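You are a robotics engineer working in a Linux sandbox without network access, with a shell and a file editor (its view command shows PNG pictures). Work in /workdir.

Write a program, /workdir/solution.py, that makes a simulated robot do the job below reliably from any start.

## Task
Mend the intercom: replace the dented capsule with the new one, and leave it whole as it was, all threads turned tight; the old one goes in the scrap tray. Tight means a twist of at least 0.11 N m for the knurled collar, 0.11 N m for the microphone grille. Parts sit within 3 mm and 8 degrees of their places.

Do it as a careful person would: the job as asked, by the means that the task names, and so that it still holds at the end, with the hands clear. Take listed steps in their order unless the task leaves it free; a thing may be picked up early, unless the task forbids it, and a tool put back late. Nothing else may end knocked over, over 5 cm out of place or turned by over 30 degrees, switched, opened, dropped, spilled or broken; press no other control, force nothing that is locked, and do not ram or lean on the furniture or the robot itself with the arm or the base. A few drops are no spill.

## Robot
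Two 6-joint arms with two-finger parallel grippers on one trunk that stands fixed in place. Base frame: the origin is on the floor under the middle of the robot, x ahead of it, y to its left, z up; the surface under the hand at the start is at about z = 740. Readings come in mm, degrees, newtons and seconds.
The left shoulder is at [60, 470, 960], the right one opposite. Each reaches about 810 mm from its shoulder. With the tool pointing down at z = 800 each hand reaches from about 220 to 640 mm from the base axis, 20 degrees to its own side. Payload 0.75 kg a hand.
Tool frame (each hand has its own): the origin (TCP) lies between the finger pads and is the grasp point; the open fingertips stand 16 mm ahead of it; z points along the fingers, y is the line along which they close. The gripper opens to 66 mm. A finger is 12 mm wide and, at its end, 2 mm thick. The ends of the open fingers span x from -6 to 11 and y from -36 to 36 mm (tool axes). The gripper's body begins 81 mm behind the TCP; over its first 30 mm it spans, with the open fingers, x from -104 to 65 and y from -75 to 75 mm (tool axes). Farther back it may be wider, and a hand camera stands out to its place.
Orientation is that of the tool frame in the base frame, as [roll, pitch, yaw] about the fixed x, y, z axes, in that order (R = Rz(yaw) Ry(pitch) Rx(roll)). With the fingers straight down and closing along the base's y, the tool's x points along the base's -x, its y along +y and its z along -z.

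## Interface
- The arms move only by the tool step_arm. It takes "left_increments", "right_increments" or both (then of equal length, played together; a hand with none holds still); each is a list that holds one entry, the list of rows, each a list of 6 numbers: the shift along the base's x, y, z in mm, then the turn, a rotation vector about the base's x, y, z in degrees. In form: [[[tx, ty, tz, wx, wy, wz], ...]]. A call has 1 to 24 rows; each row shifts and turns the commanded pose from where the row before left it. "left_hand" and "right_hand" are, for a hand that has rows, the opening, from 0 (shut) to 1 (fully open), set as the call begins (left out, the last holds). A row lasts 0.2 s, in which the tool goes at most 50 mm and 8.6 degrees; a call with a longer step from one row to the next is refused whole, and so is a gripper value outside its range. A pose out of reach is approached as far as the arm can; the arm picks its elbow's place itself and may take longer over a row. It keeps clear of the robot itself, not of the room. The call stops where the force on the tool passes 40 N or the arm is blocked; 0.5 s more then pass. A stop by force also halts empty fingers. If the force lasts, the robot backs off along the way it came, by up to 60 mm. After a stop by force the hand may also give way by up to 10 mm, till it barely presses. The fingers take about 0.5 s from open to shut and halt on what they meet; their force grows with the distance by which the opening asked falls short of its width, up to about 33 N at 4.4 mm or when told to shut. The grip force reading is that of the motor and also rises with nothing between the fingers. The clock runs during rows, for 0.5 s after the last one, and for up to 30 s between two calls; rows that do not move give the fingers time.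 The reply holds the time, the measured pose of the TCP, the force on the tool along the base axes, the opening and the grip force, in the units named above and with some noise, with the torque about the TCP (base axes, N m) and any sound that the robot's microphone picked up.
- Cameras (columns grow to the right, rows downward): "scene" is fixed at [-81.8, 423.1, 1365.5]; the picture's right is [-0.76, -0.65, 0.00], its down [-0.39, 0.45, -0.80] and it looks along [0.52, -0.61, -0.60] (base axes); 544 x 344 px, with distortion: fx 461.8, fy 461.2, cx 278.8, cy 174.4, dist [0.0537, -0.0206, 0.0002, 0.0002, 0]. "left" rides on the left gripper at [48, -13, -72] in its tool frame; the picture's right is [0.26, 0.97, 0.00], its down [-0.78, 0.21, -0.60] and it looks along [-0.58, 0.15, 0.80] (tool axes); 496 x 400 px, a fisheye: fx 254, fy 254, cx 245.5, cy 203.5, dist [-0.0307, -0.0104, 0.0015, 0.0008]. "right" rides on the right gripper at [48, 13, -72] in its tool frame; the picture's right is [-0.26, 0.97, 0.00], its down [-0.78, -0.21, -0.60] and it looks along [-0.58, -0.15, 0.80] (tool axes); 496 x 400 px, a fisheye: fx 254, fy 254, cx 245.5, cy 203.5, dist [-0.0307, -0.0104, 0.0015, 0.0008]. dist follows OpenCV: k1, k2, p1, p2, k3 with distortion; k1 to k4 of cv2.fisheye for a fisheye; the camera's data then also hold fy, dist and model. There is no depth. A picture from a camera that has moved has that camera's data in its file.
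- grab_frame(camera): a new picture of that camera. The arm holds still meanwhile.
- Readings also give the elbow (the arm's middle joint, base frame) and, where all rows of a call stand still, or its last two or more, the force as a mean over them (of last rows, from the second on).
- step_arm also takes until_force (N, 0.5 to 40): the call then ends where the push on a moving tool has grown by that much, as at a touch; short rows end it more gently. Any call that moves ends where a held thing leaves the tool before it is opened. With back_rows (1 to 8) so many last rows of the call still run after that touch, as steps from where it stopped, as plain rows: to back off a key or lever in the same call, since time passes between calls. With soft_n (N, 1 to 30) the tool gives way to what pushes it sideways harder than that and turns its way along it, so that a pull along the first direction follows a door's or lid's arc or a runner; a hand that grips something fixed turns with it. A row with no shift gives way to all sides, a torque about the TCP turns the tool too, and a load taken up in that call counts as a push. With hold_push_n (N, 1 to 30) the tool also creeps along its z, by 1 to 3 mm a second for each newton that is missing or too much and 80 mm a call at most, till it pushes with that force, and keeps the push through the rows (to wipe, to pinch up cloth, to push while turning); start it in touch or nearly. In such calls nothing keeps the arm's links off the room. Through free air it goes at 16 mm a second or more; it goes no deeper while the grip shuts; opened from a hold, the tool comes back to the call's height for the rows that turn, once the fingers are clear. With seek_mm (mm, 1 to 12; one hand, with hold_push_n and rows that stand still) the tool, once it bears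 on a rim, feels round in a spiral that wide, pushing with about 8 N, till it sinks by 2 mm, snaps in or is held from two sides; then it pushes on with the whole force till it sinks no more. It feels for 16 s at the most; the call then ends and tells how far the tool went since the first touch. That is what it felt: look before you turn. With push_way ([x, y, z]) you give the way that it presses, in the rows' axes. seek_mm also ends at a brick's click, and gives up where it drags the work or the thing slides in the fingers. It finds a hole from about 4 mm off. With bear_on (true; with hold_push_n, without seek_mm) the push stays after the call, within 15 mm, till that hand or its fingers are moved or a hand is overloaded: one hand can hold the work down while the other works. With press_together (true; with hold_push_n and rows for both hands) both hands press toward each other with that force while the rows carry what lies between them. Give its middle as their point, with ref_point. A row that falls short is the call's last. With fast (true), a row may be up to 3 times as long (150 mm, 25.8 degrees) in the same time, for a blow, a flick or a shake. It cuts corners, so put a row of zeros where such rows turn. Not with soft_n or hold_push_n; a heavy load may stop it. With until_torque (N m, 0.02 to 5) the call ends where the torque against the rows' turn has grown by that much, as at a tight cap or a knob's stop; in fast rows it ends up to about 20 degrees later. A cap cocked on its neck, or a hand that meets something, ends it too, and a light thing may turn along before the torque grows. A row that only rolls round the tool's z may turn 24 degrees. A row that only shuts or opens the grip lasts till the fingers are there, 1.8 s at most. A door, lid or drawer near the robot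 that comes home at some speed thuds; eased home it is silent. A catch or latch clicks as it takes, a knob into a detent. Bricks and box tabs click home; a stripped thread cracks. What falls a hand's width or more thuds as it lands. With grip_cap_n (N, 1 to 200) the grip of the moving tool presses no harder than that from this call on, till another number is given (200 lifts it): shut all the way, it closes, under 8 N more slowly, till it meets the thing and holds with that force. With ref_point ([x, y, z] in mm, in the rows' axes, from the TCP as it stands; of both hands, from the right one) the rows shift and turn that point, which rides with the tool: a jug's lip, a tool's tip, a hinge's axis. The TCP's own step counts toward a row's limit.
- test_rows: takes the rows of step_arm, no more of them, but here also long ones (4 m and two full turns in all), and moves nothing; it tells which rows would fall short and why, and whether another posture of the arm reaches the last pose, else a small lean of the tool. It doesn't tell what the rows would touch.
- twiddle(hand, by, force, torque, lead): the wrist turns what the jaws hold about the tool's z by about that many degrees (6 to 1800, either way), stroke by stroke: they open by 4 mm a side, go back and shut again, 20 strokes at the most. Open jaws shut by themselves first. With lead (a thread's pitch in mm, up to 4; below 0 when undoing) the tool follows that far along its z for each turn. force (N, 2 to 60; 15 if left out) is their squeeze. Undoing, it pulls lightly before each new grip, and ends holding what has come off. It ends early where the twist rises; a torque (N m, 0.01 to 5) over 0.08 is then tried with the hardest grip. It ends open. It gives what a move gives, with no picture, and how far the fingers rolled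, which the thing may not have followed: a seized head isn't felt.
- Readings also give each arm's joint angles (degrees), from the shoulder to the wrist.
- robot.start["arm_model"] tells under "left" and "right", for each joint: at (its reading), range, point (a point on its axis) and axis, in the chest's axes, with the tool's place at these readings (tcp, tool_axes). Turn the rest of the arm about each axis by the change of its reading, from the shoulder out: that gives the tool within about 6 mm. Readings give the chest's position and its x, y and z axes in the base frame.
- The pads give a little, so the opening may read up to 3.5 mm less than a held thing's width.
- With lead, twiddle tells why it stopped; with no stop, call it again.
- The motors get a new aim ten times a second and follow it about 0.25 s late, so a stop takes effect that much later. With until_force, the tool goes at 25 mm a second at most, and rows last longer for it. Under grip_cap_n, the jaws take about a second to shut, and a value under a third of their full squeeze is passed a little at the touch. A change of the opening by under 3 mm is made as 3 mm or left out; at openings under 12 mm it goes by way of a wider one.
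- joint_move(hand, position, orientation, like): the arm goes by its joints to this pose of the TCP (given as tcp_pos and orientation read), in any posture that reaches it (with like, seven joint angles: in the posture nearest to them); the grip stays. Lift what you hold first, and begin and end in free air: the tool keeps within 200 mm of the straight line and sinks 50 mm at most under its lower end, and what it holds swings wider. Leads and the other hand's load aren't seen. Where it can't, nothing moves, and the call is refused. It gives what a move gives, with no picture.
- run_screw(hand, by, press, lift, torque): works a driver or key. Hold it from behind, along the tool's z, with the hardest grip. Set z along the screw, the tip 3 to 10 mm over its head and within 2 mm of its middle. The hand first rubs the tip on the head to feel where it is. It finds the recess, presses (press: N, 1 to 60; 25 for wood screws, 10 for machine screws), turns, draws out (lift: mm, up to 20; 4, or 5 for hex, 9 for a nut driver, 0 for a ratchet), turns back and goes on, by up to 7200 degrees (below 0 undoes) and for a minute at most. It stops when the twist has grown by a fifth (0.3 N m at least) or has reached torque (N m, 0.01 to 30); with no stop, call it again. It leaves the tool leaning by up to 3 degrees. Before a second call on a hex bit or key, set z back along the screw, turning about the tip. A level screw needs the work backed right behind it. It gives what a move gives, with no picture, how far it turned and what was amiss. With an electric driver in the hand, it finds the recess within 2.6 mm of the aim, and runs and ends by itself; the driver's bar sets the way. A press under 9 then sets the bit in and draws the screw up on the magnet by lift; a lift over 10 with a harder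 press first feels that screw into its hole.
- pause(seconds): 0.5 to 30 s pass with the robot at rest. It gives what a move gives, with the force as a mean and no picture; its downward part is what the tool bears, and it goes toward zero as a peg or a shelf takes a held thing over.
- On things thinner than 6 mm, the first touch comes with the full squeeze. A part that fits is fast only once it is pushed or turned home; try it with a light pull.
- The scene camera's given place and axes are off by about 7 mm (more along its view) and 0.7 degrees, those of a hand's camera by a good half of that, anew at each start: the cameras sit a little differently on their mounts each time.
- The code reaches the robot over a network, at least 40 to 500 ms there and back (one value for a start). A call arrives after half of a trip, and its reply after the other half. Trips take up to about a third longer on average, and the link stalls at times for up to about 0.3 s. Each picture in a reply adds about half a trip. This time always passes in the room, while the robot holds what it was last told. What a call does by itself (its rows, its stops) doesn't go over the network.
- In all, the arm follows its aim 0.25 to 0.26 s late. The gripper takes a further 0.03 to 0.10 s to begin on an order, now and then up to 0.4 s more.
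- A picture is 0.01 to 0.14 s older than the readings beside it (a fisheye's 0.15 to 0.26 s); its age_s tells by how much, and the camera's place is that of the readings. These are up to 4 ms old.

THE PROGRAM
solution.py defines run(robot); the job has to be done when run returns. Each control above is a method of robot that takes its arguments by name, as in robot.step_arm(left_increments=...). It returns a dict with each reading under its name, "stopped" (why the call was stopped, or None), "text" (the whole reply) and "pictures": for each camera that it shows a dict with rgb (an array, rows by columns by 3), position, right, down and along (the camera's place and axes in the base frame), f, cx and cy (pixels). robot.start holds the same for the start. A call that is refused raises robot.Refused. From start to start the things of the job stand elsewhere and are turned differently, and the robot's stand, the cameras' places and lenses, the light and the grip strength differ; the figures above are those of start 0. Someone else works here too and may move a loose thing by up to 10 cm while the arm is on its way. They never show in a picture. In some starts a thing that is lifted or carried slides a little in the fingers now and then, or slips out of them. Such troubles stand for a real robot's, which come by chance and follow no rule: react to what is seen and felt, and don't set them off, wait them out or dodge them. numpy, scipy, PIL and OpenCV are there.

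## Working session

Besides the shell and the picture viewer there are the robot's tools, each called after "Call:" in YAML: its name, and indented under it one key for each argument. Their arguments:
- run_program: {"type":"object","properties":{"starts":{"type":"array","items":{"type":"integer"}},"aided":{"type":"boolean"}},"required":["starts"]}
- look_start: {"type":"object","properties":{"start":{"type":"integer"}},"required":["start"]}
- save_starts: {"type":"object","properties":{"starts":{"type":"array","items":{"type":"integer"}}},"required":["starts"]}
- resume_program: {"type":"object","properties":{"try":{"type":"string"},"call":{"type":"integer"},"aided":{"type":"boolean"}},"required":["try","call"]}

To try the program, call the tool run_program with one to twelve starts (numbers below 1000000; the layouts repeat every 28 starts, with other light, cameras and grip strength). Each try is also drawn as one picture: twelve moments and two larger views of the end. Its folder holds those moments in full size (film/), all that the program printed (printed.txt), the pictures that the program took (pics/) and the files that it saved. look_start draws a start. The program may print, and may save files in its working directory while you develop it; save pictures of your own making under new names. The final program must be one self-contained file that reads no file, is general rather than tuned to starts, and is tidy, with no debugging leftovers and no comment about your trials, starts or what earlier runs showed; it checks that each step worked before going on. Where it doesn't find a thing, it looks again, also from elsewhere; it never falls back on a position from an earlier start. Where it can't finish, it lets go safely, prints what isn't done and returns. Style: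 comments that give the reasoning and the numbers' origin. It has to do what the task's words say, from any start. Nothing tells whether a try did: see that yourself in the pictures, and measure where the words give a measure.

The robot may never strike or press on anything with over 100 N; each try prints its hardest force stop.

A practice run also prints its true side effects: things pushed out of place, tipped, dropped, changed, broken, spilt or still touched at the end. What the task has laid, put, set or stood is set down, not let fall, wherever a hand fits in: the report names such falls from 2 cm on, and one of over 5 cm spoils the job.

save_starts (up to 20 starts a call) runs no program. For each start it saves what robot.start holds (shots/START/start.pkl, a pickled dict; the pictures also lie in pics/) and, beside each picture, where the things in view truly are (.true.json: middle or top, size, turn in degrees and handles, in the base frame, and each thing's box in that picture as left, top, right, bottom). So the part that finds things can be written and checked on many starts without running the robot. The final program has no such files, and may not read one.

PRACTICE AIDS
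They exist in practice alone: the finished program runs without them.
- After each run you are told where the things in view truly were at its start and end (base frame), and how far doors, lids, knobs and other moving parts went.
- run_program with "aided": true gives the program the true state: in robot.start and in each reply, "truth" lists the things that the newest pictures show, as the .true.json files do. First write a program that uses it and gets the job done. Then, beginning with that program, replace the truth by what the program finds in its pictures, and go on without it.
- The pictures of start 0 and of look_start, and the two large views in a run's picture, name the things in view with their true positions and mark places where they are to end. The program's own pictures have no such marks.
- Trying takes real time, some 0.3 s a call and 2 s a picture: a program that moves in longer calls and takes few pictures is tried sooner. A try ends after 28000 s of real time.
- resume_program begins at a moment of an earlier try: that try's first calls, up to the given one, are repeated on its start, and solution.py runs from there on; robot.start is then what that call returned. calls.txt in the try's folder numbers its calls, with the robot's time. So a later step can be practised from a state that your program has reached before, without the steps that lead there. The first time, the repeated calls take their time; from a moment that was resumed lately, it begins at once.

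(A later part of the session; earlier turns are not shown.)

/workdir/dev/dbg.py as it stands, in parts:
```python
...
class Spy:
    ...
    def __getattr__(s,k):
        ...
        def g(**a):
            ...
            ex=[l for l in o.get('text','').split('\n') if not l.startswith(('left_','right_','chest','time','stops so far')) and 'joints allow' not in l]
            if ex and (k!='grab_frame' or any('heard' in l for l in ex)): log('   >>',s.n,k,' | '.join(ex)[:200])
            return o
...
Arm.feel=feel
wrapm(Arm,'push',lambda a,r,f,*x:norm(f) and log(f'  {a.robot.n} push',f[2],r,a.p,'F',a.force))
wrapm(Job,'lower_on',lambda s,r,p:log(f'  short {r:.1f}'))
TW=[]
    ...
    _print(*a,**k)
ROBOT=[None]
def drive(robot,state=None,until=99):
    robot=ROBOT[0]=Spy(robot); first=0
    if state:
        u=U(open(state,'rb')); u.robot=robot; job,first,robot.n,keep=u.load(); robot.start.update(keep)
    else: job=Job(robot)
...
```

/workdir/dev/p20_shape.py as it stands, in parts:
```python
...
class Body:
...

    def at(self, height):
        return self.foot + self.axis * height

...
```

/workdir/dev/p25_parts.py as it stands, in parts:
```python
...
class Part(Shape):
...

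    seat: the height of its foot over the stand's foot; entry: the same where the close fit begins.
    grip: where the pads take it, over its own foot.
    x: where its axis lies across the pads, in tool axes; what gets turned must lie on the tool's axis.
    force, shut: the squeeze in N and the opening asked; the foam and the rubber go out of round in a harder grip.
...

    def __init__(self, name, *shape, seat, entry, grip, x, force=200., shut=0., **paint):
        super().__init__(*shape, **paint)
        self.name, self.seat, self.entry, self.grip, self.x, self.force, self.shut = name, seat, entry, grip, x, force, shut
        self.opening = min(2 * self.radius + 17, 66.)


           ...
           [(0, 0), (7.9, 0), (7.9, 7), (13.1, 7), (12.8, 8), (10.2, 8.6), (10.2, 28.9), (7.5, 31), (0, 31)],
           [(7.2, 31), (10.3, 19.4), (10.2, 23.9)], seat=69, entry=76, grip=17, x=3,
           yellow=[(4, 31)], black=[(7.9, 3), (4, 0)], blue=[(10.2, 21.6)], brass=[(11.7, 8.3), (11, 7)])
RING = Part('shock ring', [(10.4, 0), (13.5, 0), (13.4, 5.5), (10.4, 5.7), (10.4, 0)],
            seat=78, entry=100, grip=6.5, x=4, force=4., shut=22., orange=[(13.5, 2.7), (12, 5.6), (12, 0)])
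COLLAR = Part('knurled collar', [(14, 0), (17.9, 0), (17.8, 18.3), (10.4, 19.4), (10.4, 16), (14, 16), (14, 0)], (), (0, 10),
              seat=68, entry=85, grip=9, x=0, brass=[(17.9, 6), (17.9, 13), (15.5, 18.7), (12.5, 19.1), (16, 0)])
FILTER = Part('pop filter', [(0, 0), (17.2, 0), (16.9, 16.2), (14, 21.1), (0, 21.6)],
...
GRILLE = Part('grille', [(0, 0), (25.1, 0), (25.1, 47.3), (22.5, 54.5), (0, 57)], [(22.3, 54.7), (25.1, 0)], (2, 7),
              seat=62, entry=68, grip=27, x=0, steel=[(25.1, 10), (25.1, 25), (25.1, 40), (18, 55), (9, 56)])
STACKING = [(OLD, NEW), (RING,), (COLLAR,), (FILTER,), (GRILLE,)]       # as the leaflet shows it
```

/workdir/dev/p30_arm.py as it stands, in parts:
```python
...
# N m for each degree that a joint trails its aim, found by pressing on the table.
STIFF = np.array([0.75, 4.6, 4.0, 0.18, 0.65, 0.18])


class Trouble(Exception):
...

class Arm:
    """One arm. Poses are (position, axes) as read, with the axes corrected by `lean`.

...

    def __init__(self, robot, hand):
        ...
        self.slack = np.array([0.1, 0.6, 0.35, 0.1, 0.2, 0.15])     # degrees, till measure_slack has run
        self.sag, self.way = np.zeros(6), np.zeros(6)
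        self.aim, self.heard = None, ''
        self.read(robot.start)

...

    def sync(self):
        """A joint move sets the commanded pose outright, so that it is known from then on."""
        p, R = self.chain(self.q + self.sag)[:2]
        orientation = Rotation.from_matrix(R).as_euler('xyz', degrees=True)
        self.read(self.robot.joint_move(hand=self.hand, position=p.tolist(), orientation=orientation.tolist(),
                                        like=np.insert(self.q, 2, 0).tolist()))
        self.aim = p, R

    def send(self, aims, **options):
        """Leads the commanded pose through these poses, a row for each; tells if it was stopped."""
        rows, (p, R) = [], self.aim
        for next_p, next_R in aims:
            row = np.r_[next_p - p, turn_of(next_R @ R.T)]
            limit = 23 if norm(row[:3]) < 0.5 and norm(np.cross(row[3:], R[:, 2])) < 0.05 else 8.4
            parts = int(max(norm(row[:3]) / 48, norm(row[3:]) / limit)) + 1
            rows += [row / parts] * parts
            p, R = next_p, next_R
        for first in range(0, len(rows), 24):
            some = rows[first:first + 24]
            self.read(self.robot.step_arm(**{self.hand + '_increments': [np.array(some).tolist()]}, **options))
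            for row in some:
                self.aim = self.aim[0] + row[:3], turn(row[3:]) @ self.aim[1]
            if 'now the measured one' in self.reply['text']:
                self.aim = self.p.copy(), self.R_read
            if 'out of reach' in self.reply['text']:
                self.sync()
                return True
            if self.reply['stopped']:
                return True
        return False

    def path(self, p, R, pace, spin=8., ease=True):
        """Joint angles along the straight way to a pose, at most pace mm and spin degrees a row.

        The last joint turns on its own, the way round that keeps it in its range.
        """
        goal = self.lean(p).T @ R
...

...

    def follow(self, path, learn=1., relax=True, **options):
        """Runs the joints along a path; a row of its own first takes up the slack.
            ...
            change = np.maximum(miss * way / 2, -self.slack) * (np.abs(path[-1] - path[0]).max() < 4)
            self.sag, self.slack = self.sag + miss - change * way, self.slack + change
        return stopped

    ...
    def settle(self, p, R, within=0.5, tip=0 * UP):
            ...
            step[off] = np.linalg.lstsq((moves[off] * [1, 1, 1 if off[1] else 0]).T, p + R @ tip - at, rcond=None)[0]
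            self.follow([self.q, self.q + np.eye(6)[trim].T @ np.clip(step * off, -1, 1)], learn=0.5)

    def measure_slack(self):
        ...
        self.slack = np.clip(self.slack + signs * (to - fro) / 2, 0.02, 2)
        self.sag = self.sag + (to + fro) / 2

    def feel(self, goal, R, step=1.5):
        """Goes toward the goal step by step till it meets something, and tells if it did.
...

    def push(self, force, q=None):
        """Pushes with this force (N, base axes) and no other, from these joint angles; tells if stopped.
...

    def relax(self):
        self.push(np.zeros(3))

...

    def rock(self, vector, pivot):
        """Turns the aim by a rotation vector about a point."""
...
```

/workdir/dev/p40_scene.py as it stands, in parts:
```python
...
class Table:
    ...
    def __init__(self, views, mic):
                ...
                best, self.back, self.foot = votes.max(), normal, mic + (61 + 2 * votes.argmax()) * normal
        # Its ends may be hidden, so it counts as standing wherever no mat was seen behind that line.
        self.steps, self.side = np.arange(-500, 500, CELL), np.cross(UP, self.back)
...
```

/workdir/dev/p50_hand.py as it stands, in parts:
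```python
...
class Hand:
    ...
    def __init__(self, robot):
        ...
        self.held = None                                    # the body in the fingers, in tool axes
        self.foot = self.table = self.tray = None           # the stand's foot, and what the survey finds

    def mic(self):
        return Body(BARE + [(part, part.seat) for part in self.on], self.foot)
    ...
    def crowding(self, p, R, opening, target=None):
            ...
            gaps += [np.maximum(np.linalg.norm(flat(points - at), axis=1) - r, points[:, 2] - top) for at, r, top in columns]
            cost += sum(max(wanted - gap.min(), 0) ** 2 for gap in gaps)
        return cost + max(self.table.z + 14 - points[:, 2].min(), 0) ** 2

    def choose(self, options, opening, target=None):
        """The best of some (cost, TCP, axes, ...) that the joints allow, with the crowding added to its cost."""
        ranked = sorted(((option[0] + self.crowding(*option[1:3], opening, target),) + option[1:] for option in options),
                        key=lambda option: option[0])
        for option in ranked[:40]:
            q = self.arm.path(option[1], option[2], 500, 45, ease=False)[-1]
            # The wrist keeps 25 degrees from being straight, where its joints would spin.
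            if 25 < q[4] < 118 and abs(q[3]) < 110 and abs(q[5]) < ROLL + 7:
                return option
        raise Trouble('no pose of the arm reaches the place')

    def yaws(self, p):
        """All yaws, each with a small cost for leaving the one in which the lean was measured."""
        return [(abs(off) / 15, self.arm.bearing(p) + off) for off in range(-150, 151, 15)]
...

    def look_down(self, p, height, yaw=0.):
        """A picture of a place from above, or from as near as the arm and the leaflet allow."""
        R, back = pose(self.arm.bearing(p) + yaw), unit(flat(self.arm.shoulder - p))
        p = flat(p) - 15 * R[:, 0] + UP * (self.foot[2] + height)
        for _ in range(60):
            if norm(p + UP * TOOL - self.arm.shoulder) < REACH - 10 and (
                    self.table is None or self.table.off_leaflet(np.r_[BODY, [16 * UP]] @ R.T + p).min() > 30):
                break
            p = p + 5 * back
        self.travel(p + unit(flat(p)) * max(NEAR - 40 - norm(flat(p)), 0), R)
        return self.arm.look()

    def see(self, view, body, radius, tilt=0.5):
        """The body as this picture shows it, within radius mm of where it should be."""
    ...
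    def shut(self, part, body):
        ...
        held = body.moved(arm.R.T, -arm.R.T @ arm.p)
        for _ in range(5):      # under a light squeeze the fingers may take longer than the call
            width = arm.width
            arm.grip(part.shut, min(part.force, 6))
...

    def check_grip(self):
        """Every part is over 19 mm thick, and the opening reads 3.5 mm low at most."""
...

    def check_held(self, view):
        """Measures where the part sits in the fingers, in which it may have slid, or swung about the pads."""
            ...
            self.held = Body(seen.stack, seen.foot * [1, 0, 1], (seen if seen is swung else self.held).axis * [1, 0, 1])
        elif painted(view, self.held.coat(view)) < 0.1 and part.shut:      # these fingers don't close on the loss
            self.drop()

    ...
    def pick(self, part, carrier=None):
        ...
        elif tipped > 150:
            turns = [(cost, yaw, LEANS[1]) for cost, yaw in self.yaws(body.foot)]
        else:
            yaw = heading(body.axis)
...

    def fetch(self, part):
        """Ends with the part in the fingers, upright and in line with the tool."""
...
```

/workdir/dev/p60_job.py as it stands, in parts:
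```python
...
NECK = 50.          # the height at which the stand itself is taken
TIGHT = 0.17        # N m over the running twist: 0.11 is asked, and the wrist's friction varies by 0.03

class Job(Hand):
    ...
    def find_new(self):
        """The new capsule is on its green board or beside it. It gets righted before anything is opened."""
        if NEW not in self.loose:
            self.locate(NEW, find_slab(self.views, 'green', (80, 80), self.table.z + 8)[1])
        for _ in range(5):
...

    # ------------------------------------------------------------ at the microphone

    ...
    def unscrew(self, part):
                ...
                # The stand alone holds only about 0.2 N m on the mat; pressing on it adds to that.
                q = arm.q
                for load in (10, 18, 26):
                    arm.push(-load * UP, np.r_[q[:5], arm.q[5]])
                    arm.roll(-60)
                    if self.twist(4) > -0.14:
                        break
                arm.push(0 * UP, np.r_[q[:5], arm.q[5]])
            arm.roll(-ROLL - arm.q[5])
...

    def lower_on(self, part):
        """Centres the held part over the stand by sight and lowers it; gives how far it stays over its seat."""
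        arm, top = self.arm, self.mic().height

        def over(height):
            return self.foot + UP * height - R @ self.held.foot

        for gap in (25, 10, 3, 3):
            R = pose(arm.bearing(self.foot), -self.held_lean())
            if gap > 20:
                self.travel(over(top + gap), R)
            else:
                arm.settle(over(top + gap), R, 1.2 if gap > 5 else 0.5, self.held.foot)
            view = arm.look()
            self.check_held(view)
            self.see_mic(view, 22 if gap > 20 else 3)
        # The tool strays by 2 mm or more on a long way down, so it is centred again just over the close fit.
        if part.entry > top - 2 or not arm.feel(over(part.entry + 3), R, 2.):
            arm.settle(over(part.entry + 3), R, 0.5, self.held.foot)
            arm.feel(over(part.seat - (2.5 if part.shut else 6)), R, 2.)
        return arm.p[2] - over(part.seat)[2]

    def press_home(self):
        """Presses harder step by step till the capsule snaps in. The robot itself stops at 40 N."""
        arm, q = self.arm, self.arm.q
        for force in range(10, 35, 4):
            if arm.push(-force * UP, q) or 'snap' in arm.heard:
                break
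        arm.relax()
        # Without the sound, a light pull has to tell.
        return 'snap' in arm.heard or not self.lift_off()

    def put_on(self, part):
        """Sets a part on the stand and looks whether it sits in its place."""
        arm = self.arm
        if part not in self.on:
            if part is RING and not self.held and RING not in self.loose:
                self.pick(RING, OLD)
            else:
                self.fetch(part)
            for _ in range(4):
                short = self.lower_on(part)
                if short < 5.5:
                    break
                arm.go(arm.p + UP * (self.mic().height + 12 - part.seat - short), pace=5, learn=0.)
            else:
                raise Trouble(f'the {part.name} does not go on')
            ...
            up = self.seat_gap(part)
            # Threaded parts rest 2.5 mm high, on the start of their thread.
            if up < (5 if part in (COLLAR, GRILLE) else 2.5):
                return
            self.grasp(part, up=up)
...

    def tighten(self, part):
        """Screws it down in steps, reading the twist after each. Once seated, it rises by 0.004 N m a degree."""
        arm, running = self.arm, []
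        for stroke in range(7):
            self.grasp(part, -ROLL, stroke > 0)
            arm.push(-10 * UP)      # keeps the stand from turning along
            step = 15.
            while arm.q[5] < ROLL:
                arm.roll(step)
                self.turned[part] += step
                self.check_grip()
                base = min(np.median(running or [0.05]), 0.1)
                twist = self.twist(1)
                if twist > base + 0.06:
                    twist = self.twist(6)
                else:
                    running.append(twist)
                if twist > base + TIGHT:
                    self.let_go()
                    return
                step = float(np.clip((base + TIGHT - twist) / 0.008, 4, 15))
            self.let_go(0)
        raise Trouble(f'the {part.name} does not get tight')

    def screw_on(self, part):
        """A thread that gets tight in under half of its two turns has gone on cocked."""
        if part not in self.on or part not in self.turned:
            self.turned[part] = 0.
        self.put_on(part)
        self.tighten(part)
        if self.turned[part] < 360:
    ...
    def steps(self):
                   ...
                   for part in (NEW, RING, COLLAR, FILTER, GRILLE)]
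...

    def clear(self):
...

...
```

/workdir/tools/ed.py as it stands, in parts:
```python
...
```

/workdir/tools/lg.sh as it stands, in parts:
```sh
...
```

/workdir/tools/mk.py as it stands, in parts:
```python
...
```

```bash
cd /workdir && python3 - <<'E'
import sys; sys.path.insert(0,'tools')
from ed import Ed
e=Ed('p30')
e.sub('''class Arm:
    """One arm.''','''def row_between(start, goal):
    """The row of step_arm that leads from one pose to another."""
    return np.r_[goal[0] - start[0], turn_of(goal[1] @ start[1].T)]


class Arm:
    """One arm.''')
e.sub('''        self.sag, self.way = np.zeros(6), np.zeros(6)
''','''        self.sag, self.way = np.zeros(6), np.zeros(6)
        self.usual = self.sag, self.slack
''')
e.between('''    def sync(self):''','''    def path(self''','''    def sync(self):
        """A joint move sets the commanded pose outright, so that it is known from then on."""
        p, R = self.chain(self.q + self.sag)[:2]
        p, orientation = p.round(1), Rotation.from_matrix(R).as_euler('xyz', degrees=True).round(1)
        self.read(self.robot.joint_move(hand=self.hand, position=p.tolist(), orientation=orientation.tolist(),
                                        like=np.insert(self.q, 2, 0).tolist()))
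        self.aim = p, Rotation.from_euler('xyz', orientation, degrees=True).as_matrix()

    def send(self, goals, **options):
        """Leads the commanded pose through these poses, a row for each; tells if it was stopped.

        The robot takes rows to 0.1 mm and 0.01 degrees, so each makes up for the rounding of the last.
        """
        rows, aims = [], [self.aim]
        for goal in goals:
            row = row_between(aims[-1], goal)
            limit = 23 if norm(row[:3]) < 0.5 and norm(np.cross(row[3:], goal[1][:, 2])) < 0.05 else 8.4
            for parts in range(int(max(norm(row[:3]) / 48, norm(row[3:]) / limit)) + 1, 0, -1):
                row = row_between(aims[-1], goal) / parts
                shift, spin = row[:3].round(1), row[3:].round(2)
                rows.append([*shift.tolist(), *spin.tolist()])
                aims.append((aims[-1][0] + shift, turn(spin) @ aims[-1][1]))
        for first in range(0, len(rows), 24):
            some = rows[first:first + 24]
            self.read(self.robot.step_arm(**{self.hand + '_increments': [some]}, **options))
            self.aim = aims[first + len(some)]
            if 'now the measured one' in self.reply['text']:
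                self.aim = self.p.copy(), self.R_read
            if 'out of reach' in self.reply['text']:
                self.sync()
                return True
            if self.reply['stopped']:
                return True
        return False

''')
e.sub('''    def follow(self, path''','''    def reaches(self, p, R):
        """Whether this pose leaves the joints room for their slack, and keeps the arm off the robot."""
        path = self.path(p, R, 250, 45, ease=False)
        q = path[-1]
        # The wrist keeps 25 degrees from being straight, where its joints would spin.
        if not (25 < q[4] < 118 and abs(q[3]) < 110 and abs(q[5]) < ROLL + 7 and q[1] < self.model['range'][1][1] - 4):
            return False
        poses = [self.aim] + [self.chain(q)[:2] for q in path[1:]]
        rows = [row_between(*pair).tolist() for pair in zip(poses, poses[1:])]
        # The answer lists the rows that would fall short, then gives the reason in brackets.
        return f' {len(rows)} (' not in self.robot.test_rows(**{self.hand + '_increments': [rows]})['text']

    def follow(self, path''')
e.sub('''            self.sag, self.slack = self.sag + miss - change * way, self.slack + change
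''','''            sag, slack = self.usual
            # The bounds keep a miss that stems from touching something from being learnt.
            self.sag = np.clip(self.sag + miss - change * way, sag - SAG, sag + SAG)
            self.slack = np.clip(self.slack + change, 0.5 * slack - 0.05, 1.5 * slack + 0.1).clip(0)
''')
e.sub('''STIFF = np.array([0.75, 4.6, 4.0, 0.18, 0.65, 0.18])
''','''STIFF = np.array([0.75, 4.6, 4.0, 0.18, 0.65, 0.18])
SAG = np.array([0.4, 1.5, 1.2, 1., 1., 0.5])    # by so many degrees each joint's sag changes with posture and load
''')
e.sub('''            self.follow([self.q, self.q + np.eye(6)[trim].T @ np.clip(step * off, -1, 1)], learn=0.5)
''','''            if norm(p + R @ tip - at) > 10 or self.follow(
                    [self.q, self.q + np.eye(6)[trim].T @ np.clip(step * off, -1, 1)], learn=0.5):
                raise Trouble('the arm does not get to its place')
''')
e.sub('''        self.sag = self.sag + (to + fro) / 2
''','''        self.sag = self.sag + (to + fro) / 2
        self.usual = self.sag, self.slack
''')
e.between('''    def push(self''','''    def relax''','''    def push(self, force, start=None):
        """Pushes straight up (N; down if below 0) from the pose as read at the start; tells if stopped.

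        A lower aim alone would push aside as well, since the joints differ in stiffness. The
        height and the roll are taken as they are now, so that the force lasts where the work yields.
        """
        p, R = start or (self.p, self.R_read)
        q = np.r_[self.joints_for(flat(p) + UP * self.p[2], R, self.q)[:5], self.q[5]]
        at, _, points, axes = self.chain(q)
        lead = np.cross(axes, at - points)[:, 2] * force / 1000 / STIFF
        self.way = np.zeros(6)
        return self.send([self.chain(q + self.sag + lead + self.slack * np.clip(lead / 0.1, -1, 1))[:2]] * 3)

''')
e.sub("self.push(np.zeros(3))","self.push(0)")

e=Ed('p40')
e.between('''        # Its ends may be hidden''','''    def at(self''','''        # Its ends may be hidden, so it counts as standing along all of that stretch where no mat was seen behind it.
        self.steps, self.side = np.arange(-500, 500, CELL), np.cross(UP, self.back)
        line = self.foot + self.steps[:, None] * self.side
        stretches, count = ndimage.label(ndimage.binary_closing(~self.at(self.free, line + 25 * self.back), iterations=4))
        edge = np.bincount(stretches, self.at(self.free, line - 15 * self.back), count + 2)
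        self.beside = CELL * ndimage.distance_transform_edt(stretches != 1 + edge[1:].argmax())

''')

e=Ed('p50')
e.sub('''        self.foot = self.table = self.tray = None           # the stand's foot, and what the survey finds
''','''        self.foot = self.table = self.tray = None           # the stand's foot, and what the survey finds
        self.tries, self.dice = 0, np.random.default_rng(0)     # failed tries of this step; they vary the next
''')
e.sub('''            cost += sum(max(wanted - gap.min(), 0) ** 2 for gap in gaps)
''','''            cost += sum(max(wanted - gap.min(), 0) ** 2 for gap in gaps)
            columns.append((self.tray[0], 75, self.table.z + 12))       # only the fingers may go into the tray
''')
e.between('''    def choose(self''','''    def yaws''','''    def choose(self, options, opening, target=None):
        """The best of some (cost, TCP, axes) that the arm reaches, with the crowding added to its cost."""
        ranked = []
        for cost, p, R in options:
            crowding = self.crowding(p, R, opening, target)
            if crowding < 400:      # that leaves the gripper's body a gap of 5 mm
                ranked.append((cost + crowding + 20 * self.tries * self.dice.random(), p, R))
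        for option in sorted(ranked, key=lambda option: option[0])[:40]:
            if self.arm.reaches(*option[1:]):
                return option
        raise Trouble('there is no room for the hand')

''')
e.between('''    def look_down(self''','''    def see(self''','''    def look_down(self, p, height, yaw=0.):
        """A picture of a place from above, or from as near as the arm and the leaflet allow."""
        R, back = pose(self.arm.bearing(p) + yaw), unit(flat(self.arm.shoulder - p))
        p = flat(p) - 15 * R[:, 0] + UP * (self.foot[2] + height)
        for _ in range(60):
            if norm(p + UP * TOOL - self.arm.shoulder) < REACH - 10 and (
                    self.table is None or self.table.off_leaflet(np.r_[BODY, [16 * UP]] @ R.T + p).min() > 30):
                break
            p = p + 5 * back
        self.travel(np.maximum(p, [NEAR - 40, -np.inf, 0]), R)
        return self.arm.look()

''')
e.sub('''            turns = [(cost, yaw, LEANS[1]) for cost, yaw in self.yaws(body.foot)]
''','''            turns = [(cost + 60 * (lean < 1), yaw, lean) for cost, yaw in self.yaws(body.foot) for lean in (LEANS[1], 0, -20, -40)]
''')

e=Ed('p25')
e.sub("seat=78, entry=100, grip=6.5, x=4, force=4., shut=22.,","seat=78, entry=100, grip=6.5, x=4, shut=22.5,")
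e.sub("seat=69, entry=76, grip=17, x=3,","seat=69, entry=76, grip=15.5, x=3,")
e.sub('''    seat: the height of its foot over the stand's foot; entry: the same where the close fit begins.
''','''    seat: the height of its foot over the stand's foot; entry: the same where the close fit begins.
    thread: by how much a threaded part rests higher before it is screwed down.
''')
e.sub("x, force=200., shut=0., **paint):","x, thread=0., force=200., shut=0., **paint):")
e.sub('''        self.name, self.seat, self.entry, self.grip, self.x, self.force, self.shut = name, seat, entry, grip, x, force, shut
''','''        self.name, self.seat, self.entry, self.thread = name, seat, entry, thread
        self.grip, self.x, self.force, self.shut = grip, x, force, shut
''')
e.sub("seat=68, entry=85, grip=9, x=0, brass=","seat=68, entry=85, grip=9, x=0, thread=2.3,\n              brass=")
e.sub("seat=62, entry=68, grip=27, x=0, steel=","seat=62, entry=68, grip=27, x=0, thread=2.3,\n              steel=")

e=Ed('p60')
e.sub('''                q = arm.q
                for load in (10, 18, 26):
                    arm.push(-load * UP, np.r_[q[:5], arm.q[5]])
''','''                start = arm.p, arm.R_read
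                for load in (10, 18, 26):
                    arm.push(-load, start)
''')
e.sub("arm.push(0 * UP, np.r_[q[:5], arm.q[5]])","arm.push(0, start)")
e.sub('''        q = arm.q
        for force, size in ((4, 2), (4, 3), (7, 3), (7, 4), (7, 5)):
            arm.push(force * UP, q)
''','''        start = arm.p, arm.R_read
        for force, size in ((4, 2), (4, 3), (7, 3), (7, 4), (7, 5)):
            arm.push(force, start)
''')
e.between('''    def lower_on(self''','''    def put_on''','''    def lower_on(self, part):
        """Centres the held part over the stand by sight and lowers it; tells if it got down to its place."""
        arm, top = self.arm, self.mic().height

        def over(height):
            return self.foot + UP * height - R @ self.held.foot

        for gap in (25, 10, 3, 3):
            R = pose(arm.bearing(self.foot), -self.held_lean())
            if gap > 20:
                self.travel(over(top + gap), R)
            else:
                arm.settle(over(top + gap), R, 1.2 if gap > 5 else 0.5, self.held.foot)
            view = arm.look()
            self.check_held(view)
            self.see_mic(view, 22 if gap > 20 else 3)
        # The tool strays by 2 mm or more on a long way down, so it is centred again just over the close fit.
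        if part.entry < top - 2 and self.work_down(over(part.entry + 3), R):
            arm.settle(over(part.entry + 3), R, 0.5, self.held.foot)
        # Heights at a touch are good to about 1 mm.
        return self.work_down(over(part.seat + part.thread + 1.8), R, 4.3 if part.shut else 8)

    def work_down(self, p, R, beyond=0.):
        """Lowers the held part to a place, and on till it touches, by so many mm at most; tells if it got there.

        Where it catches early, a twist to and fro breaks the friction, and the rounded rims centre it.
        """
        arm = self.arm
        for twists_left in reversed(range(4)):
            touched = arm.feel(p - UP * beyond, R, 2.)
            self.check_grip()
            self.note = 'short', arm.p[2] - p[2] + 1.8
            if not touched or arm.p[2] < p[2]:
                return True
            for degrees in (-15, 30, -15) if twists_left else ():
                arm.roll(degrees)
        return False

    def press_home(self):
        """Presses harder step by step till the capsule snaps in. The robot itself stops at 40 N."""
        arm, start = self.arm, (self.arm.p, self.arm.R_read)
        for force in range(10, 43, 4):
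            if arm.push(-force, start) or 'snap' in arm.heard:
                break
        arm.relax()
        # Without the sound, a light pull has to tell.
        return 'snap' in arm.heard or not self.lift_off()

''')
e.sub('''                short = self.lower_on(part)
                if short < 5.5:
                    break
                arm.go(arm.p + UP * (self.mic().height + 12 - part.seat - short), pace=5, learn=0.)
''','''                if self.lower_on(part):
                    break
                arm.go(flat(arm.p) + UP * (self.foot[2] + self.mic().height + 12 + self.held.foot[2]), pace=5, learn=0.)
''')
e.sub('''            # Threaded parts rest 2.5 mm high, on the start of their thread.
            if up < (5 if part in (COLLAR, GRILLE) else 2.5):
''','''            if up < part.thread + 2.5:
''')
e.sub("arm.push(-10 * UP)      #","arm.push(-10)       #")
e.sub("self.screw_on if part in (COLLAR, GRILLE) else self.put_on","self.screw_on if part.thread else self.put_on")
s=open('dev/dbg.py').read()
s=s.replace("wrapm(Arm,'push',lambda a,r,f,*x:norm(f) and log(f'  {a.robot.n} push',f[2],r,a.p,'F',a.force))","wrapm(Arm,'push',lambda a,r,f,*x:f and log(f'  {a.robot.n} push',f,r,a.p,'F',a.force))")
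s=s.replace("wrapm(Job,'lower_on',lambda s,r,p:log(f'  short {r:.1f}'))","wrapm(Job,'lower_on',lambda s,r,p:log(f'  lowered {r} sag',np.round(s.arm.sag-s.arm.usual[0],2).tolist(),np.round(s.arm.slack-s.arm.usual[1],2).tolist()))")
s=s.replace("if ex and (k!='grab_frame'","if ex and k!='test_rows' and (k!='grab_frame'")
s=s.replace("u.load(); robot.start.update(keep)","u.load(); robot.start.update(keep); fill(job)")
s=s.replace("ROBOT=[None]","""ROBOT=[None]
def fill(job):
    a=job.arm; a.__dict__.setdefault('usual',(a.sag,a.slack))
    for k,v in Job(a.robot).__dict__.items(): job.__dict__.setdefault(k,v)""") if 0 else s.replace("ROBOT=[None]","""ROBOT=[None]
def fill(job):
    a=job.arm; a.__dict__.setdefault('usual',(a.sag,a.slack))
    for k,v in Job(a.robot).__dict__.items(): job.__dict__.setdefault(k,v)""")
open('dev/dbg.py','w').write(s)
E
ls runs/055_start8/*.pkl runs/055_start7/*.pkl | xargs -n1 basename | tr '\n' ' '
cat > dev/b7.py <<'E'
def run(robot):
    job=drive(robot,'/workdir/st.pkl',until=0); a=job.arm; part=COLLAR if COLLAR not in job.on else GRILLE
    job.put_on(part); tot=0
    def lag():
        q=a.joints_for(*a.aim,a.q); return (q-a.q)
    for stroke in range(4):
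        job.grasp(part,-ROLL,stroke>0); a.push(-14); rec=[]
        while a.q[5]<ROLL:
            step=15 if tot<700 else 3
            a.roll(step); tot+=step; t=job.twist(3 if tot<700 else 6); s=f'{a.q[5]:.0f}:{t*100:.0f}/{lag()[5]*18:.0f}'
            if tot>=700:
                a.look(); T=a.robot.T; s+=' y'+','.join(f"{T[n]['yaw']:.0f}" for n in T if part.name in n or 'intercom mic' in n)
            rec.append(s)
            if t>0.7 or 'crack' in a.heard or tot>860: log('V',' | '.join(rec)); return
        log('V',' | '.join(rec)); job.let_go(0)
E
python3 tools/mk.py dbg b7; cp runs/055_start8/step9_443.pkl st.pkl
```

```text
step0_0.pkl step10_746.pkl step11_793.pkl step12_1041.pkl step13_1044.pkl step1_27.pkl step2_37.pkl step3_37.pkl step4_111.pkl step5_187.pkl step6_264.pkl step7_300.pkl step8_436.pkl step9_507.pkl step0_0.pkl step10_630.pkl step11_721.pkl step12_941.pkl step13_944.pkl step1_28.pkl step2_38.pkl step3_38.pkl step4_112.pkl step5_148.pkl step6_227.pkl step7_271.pkl step8_384.pkl step9_443.pkl 
```

Call:
resume_program:
  try: "055_start8"
  call: 443
  aided: true

```text
start 8: the program ran to its end; ended at 1044 s after 451 calls; force stops 0; side effects: wj mic is still touched; wj collar is still touched; picture: runs/059_start8/film.png
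truly, at the start (base frame, mm): intercom microphone middle [270.0, -243.0, 778.0], turned -114.0 degrees; new capsule middle [391.0, -269.0, 763.0], turned -179.0 degrees; microphone grille middle [270.0, -243.0, 831.0], turned -114.0 degrees; scrap tray top [380.0, 96.0, 744.0], turned -109.0 degrees; scrap tray middle [380.0, 96.0, 751.0], turned -109.0 degrees; intercom leaflet middle [626.0, -51.0, 873.0], turned -101.0 degrees; capsule board middle [418.0, -299.0, 748.0], turned -87.0 degrees
truly, at the end (base frame, mm): intercom microphone middle [267.0, -247.0, 778.0], turned -131.0 degrees; pop filter middle [391.0, -178.0, 751.0], turned -117.0 degrees; new capsule middle [267.0, -247.0, 825.0], turned -165.0 degrees; knurled collar middle [266.0, -247.0, 818.0], turned -36.0 degrees; microphone grille middle [314.0, -133.0, 768.0], turned -21.0 degrees; dented capsule middle [386.0, -92.0, 755.0], turned -114.0 degrees; scrap tray top [380.0, 96.0, 744.0], turned -109.0 degrees; capsule board middle [418.0, -299.0, 748.0], turned -87.0 degrees; scrap tray middle [380.0, 96.0, 751.0], turned -109.0 degrees; intercom leaflet middle [626.0, -51.0, 873.0], turned -101.0 degrees; t-shirt middle [548.0, 355.0, 751.0], its own corners (two of the hem, then the upper outer ends) [[705.0, 400.0, 749.0], [705.0, 308.0, 750.0], [603.0, 255.0, 750.0], [603.0, 456.0, 750.0]], the middle of its top edge [731.0, 355.0, 742.0], 29% lying open
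444 done 444 0
```

```bash
cd /workdir && W=2500 tools/lg.sh 059 8 | grep -v " held\| see "
```

```text
== end 444 0 [interco 270 -247 778 y-115 t0] [shock r 271 -247 821 y-120 t0] [pop fil 391 -178 751 y-117 t0] [new cap 270 -247 825 y-156 t0] [knurled 396 -410 750 y-59 t0] [microph 314 -133 768 y-21 t0] [dented 386 -92 755 y-114 t0] [capsule 418 -299 748 y-87 t0] [scrap t 380 96 751 y-109 t0] [interco 626 -51 873 y-101 t0] [t-shirt 548 355 751 y0 tNone]
!! 444 done 444 0
 choose 0 [397.4 -409.8 759.6] yaw 10 lean 0
 461 shut knurle [-0.3 0.0 19.8] w 34.8 p [396.8 -410.0 761.3] q [-7.0 38.4 5.1]
 488 feel False 863.0->848.7 of 848.0 -0.4/3 -0.3/3 0.1/2 0.0/3 0.5/3 0.4/3 1.0/2 0.7/3 lat [-0.6 -0.]
 488 short 2.53
 496 feel True 848.8->843.5 of 824.1 -0.7/1 -0.2/3 1.1/3 2.3/10 lat [2.3 1.8]
 496 short 13.23
 501 feel True 842.3->842.3 of 824.1 1.8/8 3.6/18 lat [0.7 0.8]
 501 short 12.03
 506 feel True 841.8->841.6 of 824.1 1.6/5 3.3/17 lat [1.1 1.]
 506 short 11.33
 511 feel True 841.2->840.9 of 824.1 1.9/11 3.5/18 lat [1.3 1.5]
 511 short 10.63
 lowered False sag [-0.05, -0.32, 0.27, 0.09, -0.23, -0.11] [-0.04, -0.13, 0.02, 0.13, 0.13, 0.1]
 530 feel False 859.8->845.4 of 845.2 0.8/2 0.7/2 0.3/2 -0.2/2 0.2/2 -0.4/3 0.9/3 0.2/2 lat [0.4 -0.4]
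 530 short 1.98
 538 feel True 845.1->831.7 of 821.3 -0.2/1 0.1/4 1.8/9 0.0/4 -0.7/4 -0.9/4 0.5/12 lat [-0.3 1.2]
 538 short 4.18
 544 feel True 829.6->827.5 of 821.3 -0.4/1 1.2/11 2.9/20 lat [-0.2 0.3]
 544 short -0.02
 lowered True sag [-0.13, -0.29, 0.37, 0.04, -0.05, -0.16] [-0.12, -0.15, 0.03, 0.1, 0.0, 0.1]
 547 let go knurle [276.0 -252.8 808.8] [-0.0 0.]
 549 sit knurled collar [-0.1 0.2 0.3] 0.84 0.77
 563 shut knurle [-0.6 0.0 20.1] w 35.1 p [275.5 -254.5 828.] q [-5.6 46.2 -155.5]
 564 push -14 False [275.6 -254.9 827.6] F [0.9 -2.3 21.9]
V -141:-1/-3 | -126:4/3 | -111:-7/-6 | -96:-5/-7 | -80:-1/-12 | -66:3/-3 | -50:-1/-14 | -35:3/-11 | -21:0/-5 | -6:2/-5 | 9:1/-10 | 24:-1/-10 | 39:4/-3 | 54:3/-3 | 69:-2/-3 | 84:-2/-2 | 99:-2/-1 | 114:1/6 | 129:2/3 | 144:-6/3 | 159:-4/2 | 174:-6/2
 632 let go knurle [275.2 -255.7 805.7] [0.3 0.8]
 640 shut knurle [0.3 -0.0 19.5] w 35.1 p [275.0 -254.6 827.5] q [-5.3 45.9 -157.2]
 641 push -14 False [275.0 -255.1 827.4] F [3.7 0.9 15.9]
V -143:-6/1 | -128:4/-1 | -112:-5/-10 | -97:-6/-10 | -82:1/-8 | -67:1/-5 | -52:-3/-13 | -37:-2/-13 | -22:-4/-16 | -7:3/-5 | 7:5/-4 | 23:-4/-5 | 38:-6/-7 | 52:1/-2 | 67:5/-1 | 82:2/3 | 97:-5/-3 | 112:1/2 | 127:3/3 | 142:1/2 | 157:-4/2 | 172:-4/3
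 709 let go knurle [275.8 -255.2 805.9] [0.6 0.8]
 719 shut knurle [-0.9 0.0 20.3] w 34.8 p [275.9 -254.3 828.2] q [-5.2 46.0 -157.4]
 720 push -14 False [275.9 -254.7 828.2] F [0.3 -2.5 19.]
V -143:1/-4 | -128:1/1 | -113:1/3 y-115,5 | -110:2/-4 y-115,2 | -107:10/12 y-115,0 | -104:5/3 y-115,-3 | -101:6/-2 y-115,-6 | -98:16/12 y-115,-8 | -96:19/16 y-115,-11 | -93:21/18 y-115,-13 | -89:13/7 y-115,-16 | -86:20/14 y-115,-19 | -84:32/25 y-115,-20 | -82:40/37 y-115,-20 | -81:66/70 y-115,-21 | -77:65/67 y-117,-22 | -74:57/61 y-119,-24 | -70:54/52 y-120,-26 | -68:55/54 y-122,-27 | -65:55/54 y-123,-29 | -61:46/46 y-123,-29 | -57:36/20 y-123,-29 | -56:61/66 y-123,-29 | -53:60/56 y-126,-31 | -50:65/63 y-129,-34 | -47:70/64 y-131,-36
```

```bash
cd /workdir
cat > dev/b8.py <<'E'
def run(robot):
    job=drive(robot,'/workdir/st.pkl',until=0); a=job.arm; part=COLLAR if NEW in job.on else NEW
    job.fetch(part); R=pose(a.bearing(job.foot)); top=job.mic().height
    over=lambda h,off=(0,0):job.foot+UP*h-R@job.held.foot+R@[off[0],off[1],0]
    job.travel(over(top+25),R); job.see_mic(a.look(),20)
    def where():
        e=R.T@(a.p+a.R@job.held.foot-job.foot); return f'h{-e[2]:.1f} ({e[0]:.1f},{e[1]:.1f})'
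    a.settle(over(top+3),R,.5,job.held.foot); v=a.look(); job.see_mic(v,3); job.check_held(v)
    for off in ((1.3,0),(0,1.3),(-1.3,0),(0,-1.3),(1.5,1.5),(-1.5,-1.5),(-1.5,1.5),(1.5,-1.5)):
      for mode in 'BCD':
        a.settle(over(part.entry+3,off),R,.6,job.held.foot); v=a.look(); job.see_mic(v,3); job.check_held(v)
        a.settle(over(part.entry+3,off),R,.4,job.held.foot); start=a.p,a.R_read; s=where()
        goal=over(part.entry-5,off); t=a.feel(goal,R,1.5); s+=f' | {t} '+where()
        if t:
            z=a.p[2]
            for k in range(2):
                a.push(-5,start); s+=' p '+where()
                if mode=='B':
                    for d in (-25,50,-25): a.roll(d)
                if mode=='C':
                    p0,R0=a.aim; piv=p0+R0@job.held.foot
                    E=[turn(2.5*min(1,i/3,(27-i)/3)*np.array([np.cos(i*np.pi/6),np.sin(i*np.pi/6),0])) for i in range(1,28)]
                    a.send([(piv+e@(p0-piv),e@R0) for e in E])
                if mode=='D':
                    p0,R0=a.aim
                    a.send([(p0+3*min(1,i/4,(36-i)/2)*np.array([np.cos(i*np.pi/8),np.sin(i*np.pi/8),0]),R0@turn(UP*7*(i%2)*(i<36))) for i in range(1,37)])
                s+=f' {mode} '+where()
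                if a.p[2]<z-2.5: break
            t=a.feel(goal,R,1.5); s+=f' => {"FAIL" if t and a.p[2]>goal[2]+1.5 else "ok"} '+where()
        log('V',off,s)
        a.relax(); a.go(flat(a.p)+UP*over(part.entry+4)[2],pace=3,learn=0.)
        if 'FAIL' not in s and '=>' not in s: break
    a.look(); log('V',tr(a.robot,'ring','intercom mic'))
E
python3 tools/mk.py dbg b8
```

```text
(no output)
```

Call:
resume_program:
  try: "055_start8"
  call: 443
  aided: true

```text
start 8: the program ran to its end; ended at 1048 s after 308 calls; force stops 0; side effects: wj collar is still touched; picture: runs/060_start8/film.png
truly, at the start (base frame, mm): intercom microphone middle [270.0, -243.0, 778.0], turned -114.0 degrees; new capsule middle [391.0, -269.0, 763.0], turned -179.0 degrees; microphone grille middle [270.0, -243.0, 831.0], turned -114.0 degrees; scrap tray top [380.0, 96.0, 744.0], turned -109.0 degrees; scrap tray middle [380.0, 96.0, 751.0], turned -109.0 degrees; intercom leaflet middle [626.0, -51.0, 873.0], turned -101.0 degrees; capsule board middle [418.0, -299.0, 748.0], turned -87.0 degrees
truly, at the end (base frame, mm): intercom microphone middle [270.0, -247.0, 778.0], turned -115.0 degrees; pop filter middle [391.0, -178.0, 751.0], turned -117.0 degrees; new capsule middle [270.0, -247.0, 825.0], turned -159.0 degrees; knurled collar middle [268.0, -247.0, 839.0], turned -19.0 degrees; microphone grille middle [314.0, -133.0, 768.0], turned -21.0 degrees; dented capsule middle [386.0, -92.0, 755.0], turned -114.0 degrees; scrap tray top [380.0, 96.0, 744.0], turned -109.0 degrees; capsule board middle [418.0, -299.0, 748.0], turned -87.0 degrees; scrap tray middle [380.0, 96.0, 751.0], turned -109.0 degrees; intercom leaflet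 middle [626.0, -51.0, 873.0], turned -101.0 degrees; t-shirt middle [548.0, 355.0, 751.0], its own corners (two of the hem, then the upper outer ends) [[705.0, 400.0, 749.0], [705.0, 308.0, 750.0], [603.0, 255.0, 750.0], [603.0, 456.0, 750.0]], the middle of its top edge [731.0, 355.0, 742.0], 29% lying open
444 done 444 0
```

```bash
cd /workdir && W=2500 tools/lg.sh 060 8 | grep "^V"; grep feel runs/060_start8/log.txt | head -8 | cut -c1-150
```

```text
V (1.3, 0) h87.7 (1.2,0.4) | False h80.4 (-0.6,1.0)
V (0, 1.3) h87.8 (0.2,1.3) | False h79.6 (-0.6,1.2)
V (-1.3, 0) h88.2 (-1.7,-0.2) | True h84.4 (-3.4,0.3) p h83.5 (-3.5,0.6) B h82.2 (-1.2,1.1) p h81.9 (-1.1,0.6) B h78.4 (0.7,0.5) => ok h79.1 (0.0,0.3)
V (-1.3, 0) h87.8 (-1.4,-0.3) | True h83.4 (-3.8,-0.5) p h83.4 (-3.8,-0.4) C h79.4 (2.0,0.5) => ok h79.6 (0.5,0.9)
V (-1.3, 0) h87.5 (-0.9,-0.3) | True h83.0 (-1.8,0.8) p h82.9 (-1.8,1.0) D h78.4 (1.2,0.7) => ok h78.4 (0.8,0.6)
V (0, -1.3) h87.9 (0.2,-1.5) | True h81.6 (-0.7,-0.1) p h79.1 (1.0,0.1) B h77.9 (1.3,0.0) => ok h80.2 (0.2,0.0)
V (0, -1.3) h88.1 (0.3,-1.5) | True h81.9 (-0.0,-0.0) p h79.0 (2.3,0.1) C h77.5 (3.0,0.2) => ok h78.8 (1.6,-0.3)
V (0, -1.3) h88.1 (-0.2,-1.4) | False h80.5 (0.8,0.1)
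V (1.5, 1.5) h88.3 (1.7,1.8) | False h79.5 (2.3,1.2)
V (-1.5, -1.5) h88.0 (-1.2,-1.8) | True h81.2 (-0.7,0.3) p h78.1 (0.8,0.0) B h77.1 (0.8,0.2) => ok h79.7 (0.4,-0.1)
V (-1.5, -1.5) h87.9 (-1.3,-1.4) | False h79.2 (-0.1,-0.3)
V (-1.5, 1.5) h88.3 (-1.3,1.2) | True h83.7 (-1.1,2.0) p h83.4 (-1.6,2.0) B h79.3 (1.5,1.1) => ok h80.6 (0.7,1.4)
V (-1.5, 1.5) h88.0 (-1.7,1.6) | True h83.5 (-3.0,3.0) p h83.5 (-2.8,3.0) C h83.3 (-2.5,2.3) p h83.3 (-2.4,2.2) C h83.1 (-2.1,1.7) => ok h82.6 (-2.4,1.0)
V (-1.5, 1.5) h88.4 (-1.6,1.4) | True h83.6 (-2.5,2.4) p h83.6 (-2.6,2.4) D h78.3 (1.2,1.4) => ok h79.1 (0.4,0.6)
V (1.5, -1.5) h88.0 (1.2,-1.2) | False h79.2 (2.1,0.3)
V [interco 270 -247 778 y-115 t0] [shock r 270 -248 821 y-115 t0]
  482 feel False 847.0->839.7 of 839.3 0.8/-2 -0.0/3 0.5/3 0.1/3 0.6/2 0.4/2 lat [0.5 1.9]
  492 feel False 846.8->838.6 of 839.0 -0.5/-0 0.6/1 0.3/2 1.0/1 0.3/2 -0.4/3 lat [0.5 0.4]
  502 feel True 847.4->843.6 of 839.2 -0.1/1 0.3/2 0.9/2 1.7/6 lat [1.1 1.6]
  512 feel False 837.6->838.3 of 839.2 -0.6/-3 -0.9/-4 lat [-1.1 -0.7]
  524 feel True 847.0->842.6 of 839.2 1.2/2 1.2/2 1.3/2 1.1/3 2.1/7 lat [2.  1.3]
  530 feel True 838.6->838.8 of 839.2 -0.4/-2 -0.5/1 -0.4/0 lat [-1.9 -0.6]
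  540 feel True 846.3->841.8 of 838.8 0.3/1 0.8/3 0.9/2 1.5/8 lat [-0.3  1. ]
  545 feel False 837.2->837.2 of 838.8 -1.0/-2 -1.6/-0 lat [-1.9 -1. ]
```

```bash
cd /workdir && python3 - <<'E'
import sys; sys.path.insert(0,'tools')
from ed import Ed
e=Ed('p30')
e.sub('''    def rock(self''','''    def stir(self, radius):
        """Leads the aim twice round a level circle, rolling to and fro so that friction can't hold it."""
        p, R = self.aim
        return self.send([(p + radius * min(1, i / 4, (24 - i) / 2) * turn(30 * i * UP) @ X,
                           R @ turn(-15 * np.sin(np.pi * i / 6) * UP)) for i in range(1, 25)])

    def rock(self''')
e=Ed('p50')
e.between('''    def check_grip(self''','''    def check_held''','''    def slipped(self):
        """Every part is over 19 mm thick, and the opening reads 3.5 mm low at most."""
        return self.arm.width < 14 or 'left the tool' in self.arm.heard

    def check_grip(self):
        if self.slipped():
            raise Lost(self.forget())

    def forget(self):
        """Books the held part as lost, somewhere under the hand."""
        part, where = self.held.stack[0][0], self.held.moved(self.arm.R, self.arm.p)
        self.held = None
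        if part not in self.on:
            self.loose[part] = self.on_table(Body(where.stack, where.foot))
        return part

''')
e.sub('''these fingers don't close on the loss
            self.drop()''','''these fingers don't close on the loss
            raise Lost(self.forget())''')
e.sub('''    def fetch(self, part):''','''    def stand_up(self, part):
        """Ends with the part standing upright on the table."""
        for _ in range(6):
            if not self.held:
                if angle(self.loose[part].axis, UP) < 30:
                    return
                self.pick(part)
            self.set_down()
            self.loose[part] = self.see(self.look_down(self.loose[part].middle, 110), self.loose[part], 20, 5.)
        raise Trouble(f'the {part.name} does not stay upright')

    def fetch(self, part):''')
e=Ed('p60')
e.sub("TIGHT = 0.17        # N m over the running twist: 0.11 is asked, and the wrist's friction varies by 0.03",
      "TIGHT = 0.21        # N m over the running twist: 0.11 is asked, and the wrist's friction varies by 0.06")
e.sub('''        if NEW not in self.loose:
            self.locate(NEW''','''        if NEW not in self.loose and not self.held:
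            self.locate(NEW''')
e.between('''        for _ in range(5):
            if angle(self.loose[NEW].axis''','''    # ------------------------------------------------------------ at the mic''','''        self.stand_up(NEW)

''')
e.between('''        Where it catches early''','''    def press_home''','''        Where it catches on a rim, it is stirred under a light push, each time in a wider circle.
        """
        arm = self.arm
        for radius in (0.5, 2.5, 4, None):
            touched = arm.feel(p - UP * beyond, R, 2.)
            self.note = 'short', arm.p[2] - p[2] + 1.8
            if touched and radius and arm.p[2] > p[2]:
                arm.push(-5, (p, arm.lean(p).T @ R))
                arm.stir(radius)
                self.note = 'stirred', arm.p[2] - p[2] + 1.8
            self.check_grip()
            if not touched or arm.p[2] < p[2]:
                return True
        return False

''')
e.sub('''                self.pick(RING, OLD)
''','''                self.stand_up(OLD)
                self.pick(RING, OLD)
''')
e.between('''    def tighten(self''','''    def screw_on''','''    def tighten(self, part):
        """Screws it down in steps, reading the twist after each.

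        Once it is seated, the twist rises over 20 to 40 degrees, and then the thread is at its end.
        """
        arm, running, firm = self.arm, [], 0
        for stroke in range(7):
            self.grasp(part, -ROLL, stroke > 0)
            arm.push(-14)       # keeps the stand from turning along below 0.4 N m
            step = 15.
            while arm.q[5] < ROLL:
                arm.roll(step)
                self.turned[part] += step
                self.check_grip()
                base = np.clip(np.median(running or [0.05]), 0, 0.08)
                twist = self.twist(1)
                if twist > base + 0.08:
                    twist = self.twist(6)
                else:
                    running.append(twist)
                # If the stand slides after all, the twist stays level; 0.16 N m is then enough.
                firm = firm + step if twist > base + 0.16 else 0
                if twist > base + TIGHT or firm > 35:
                    self.let_go()
                    return
                step = float(np.clip((base + TIGHT - twist) / 0.012, 4, 15))
            self.let_go(0)
        raise Trouble(f'the {part.name} does not get tight')

''')
e.sub('''                + [('put the microphone back', self.put_back), ('scrap the dented capsule', self.scrap)])''',
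'''                + [('scrap the dented capsule', self.scrap), ('leave the microphone in its place', self.put_back)])''')
e.sub('''        elif self.held and (arm.width < 14 or 'left the tool' in arm.heard):
            self.drop()
''','''        elif self.held and self.slipped():
            self.forget()
''')
e.between('''    def attempt(self''',None,'''    def attempt(self, step):
        """Each step starts from whatever state it finds, so it can be tried again after a mishap."""
        for self.tries in range(TRIES):
            try:
                if self.tries and self.table:
                    self.take_stock()
                return step()
            except (Trouble, self.arm.robot.Refused) as trouble:
                if self.tries == TRIES - 1:
                    raise
                print(f'Trying again, since {trouble}.')

    def withdraw(self):
        """Sets down what is still held, and leaves the hand over everything."""
        self.clear()
        if self.held:
            self.set_down()
            self.clear()


def run(robot):
    job = Job(robot)
    steps = job.steps()
    try:
        while steps:
            job.attempt(steps[0][1])
            del steps[0]
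        print('The intercom is mended.')
    except (Trouble, robot.Refused) as trouble:
        print(f'Giving up, since {trouble}. Not done: {"; ".join(name for name, _ in steps)}.')
    try:
        if job.table:
            job.attempt(job.withdraw)
    except (Trouble, robot.Refused) as trouble:
        print(f'The hand could not be withdrawn, since {trouble}.')
''')
e.sub('''TIGHT = 0.21 ''','''TRIES = 8           # of each step
TIGHT = 0.21 ''')
s=open('tools/sm.py').read()
s=s.replace("""' '.join(re.findall(r'short (\\S+)',b))""","""' '.join(('~' if k[1]=='t' else '')+f'{float(v):.0f}' for k,v in re.findall(r'(short|stirred) (-?[\\d.]+)\\n',b+'\\n'))""")
open('tools/sm.py','w').write(s)
E
python3 tools/mk.py dbg go
```

```text
(no output)
```

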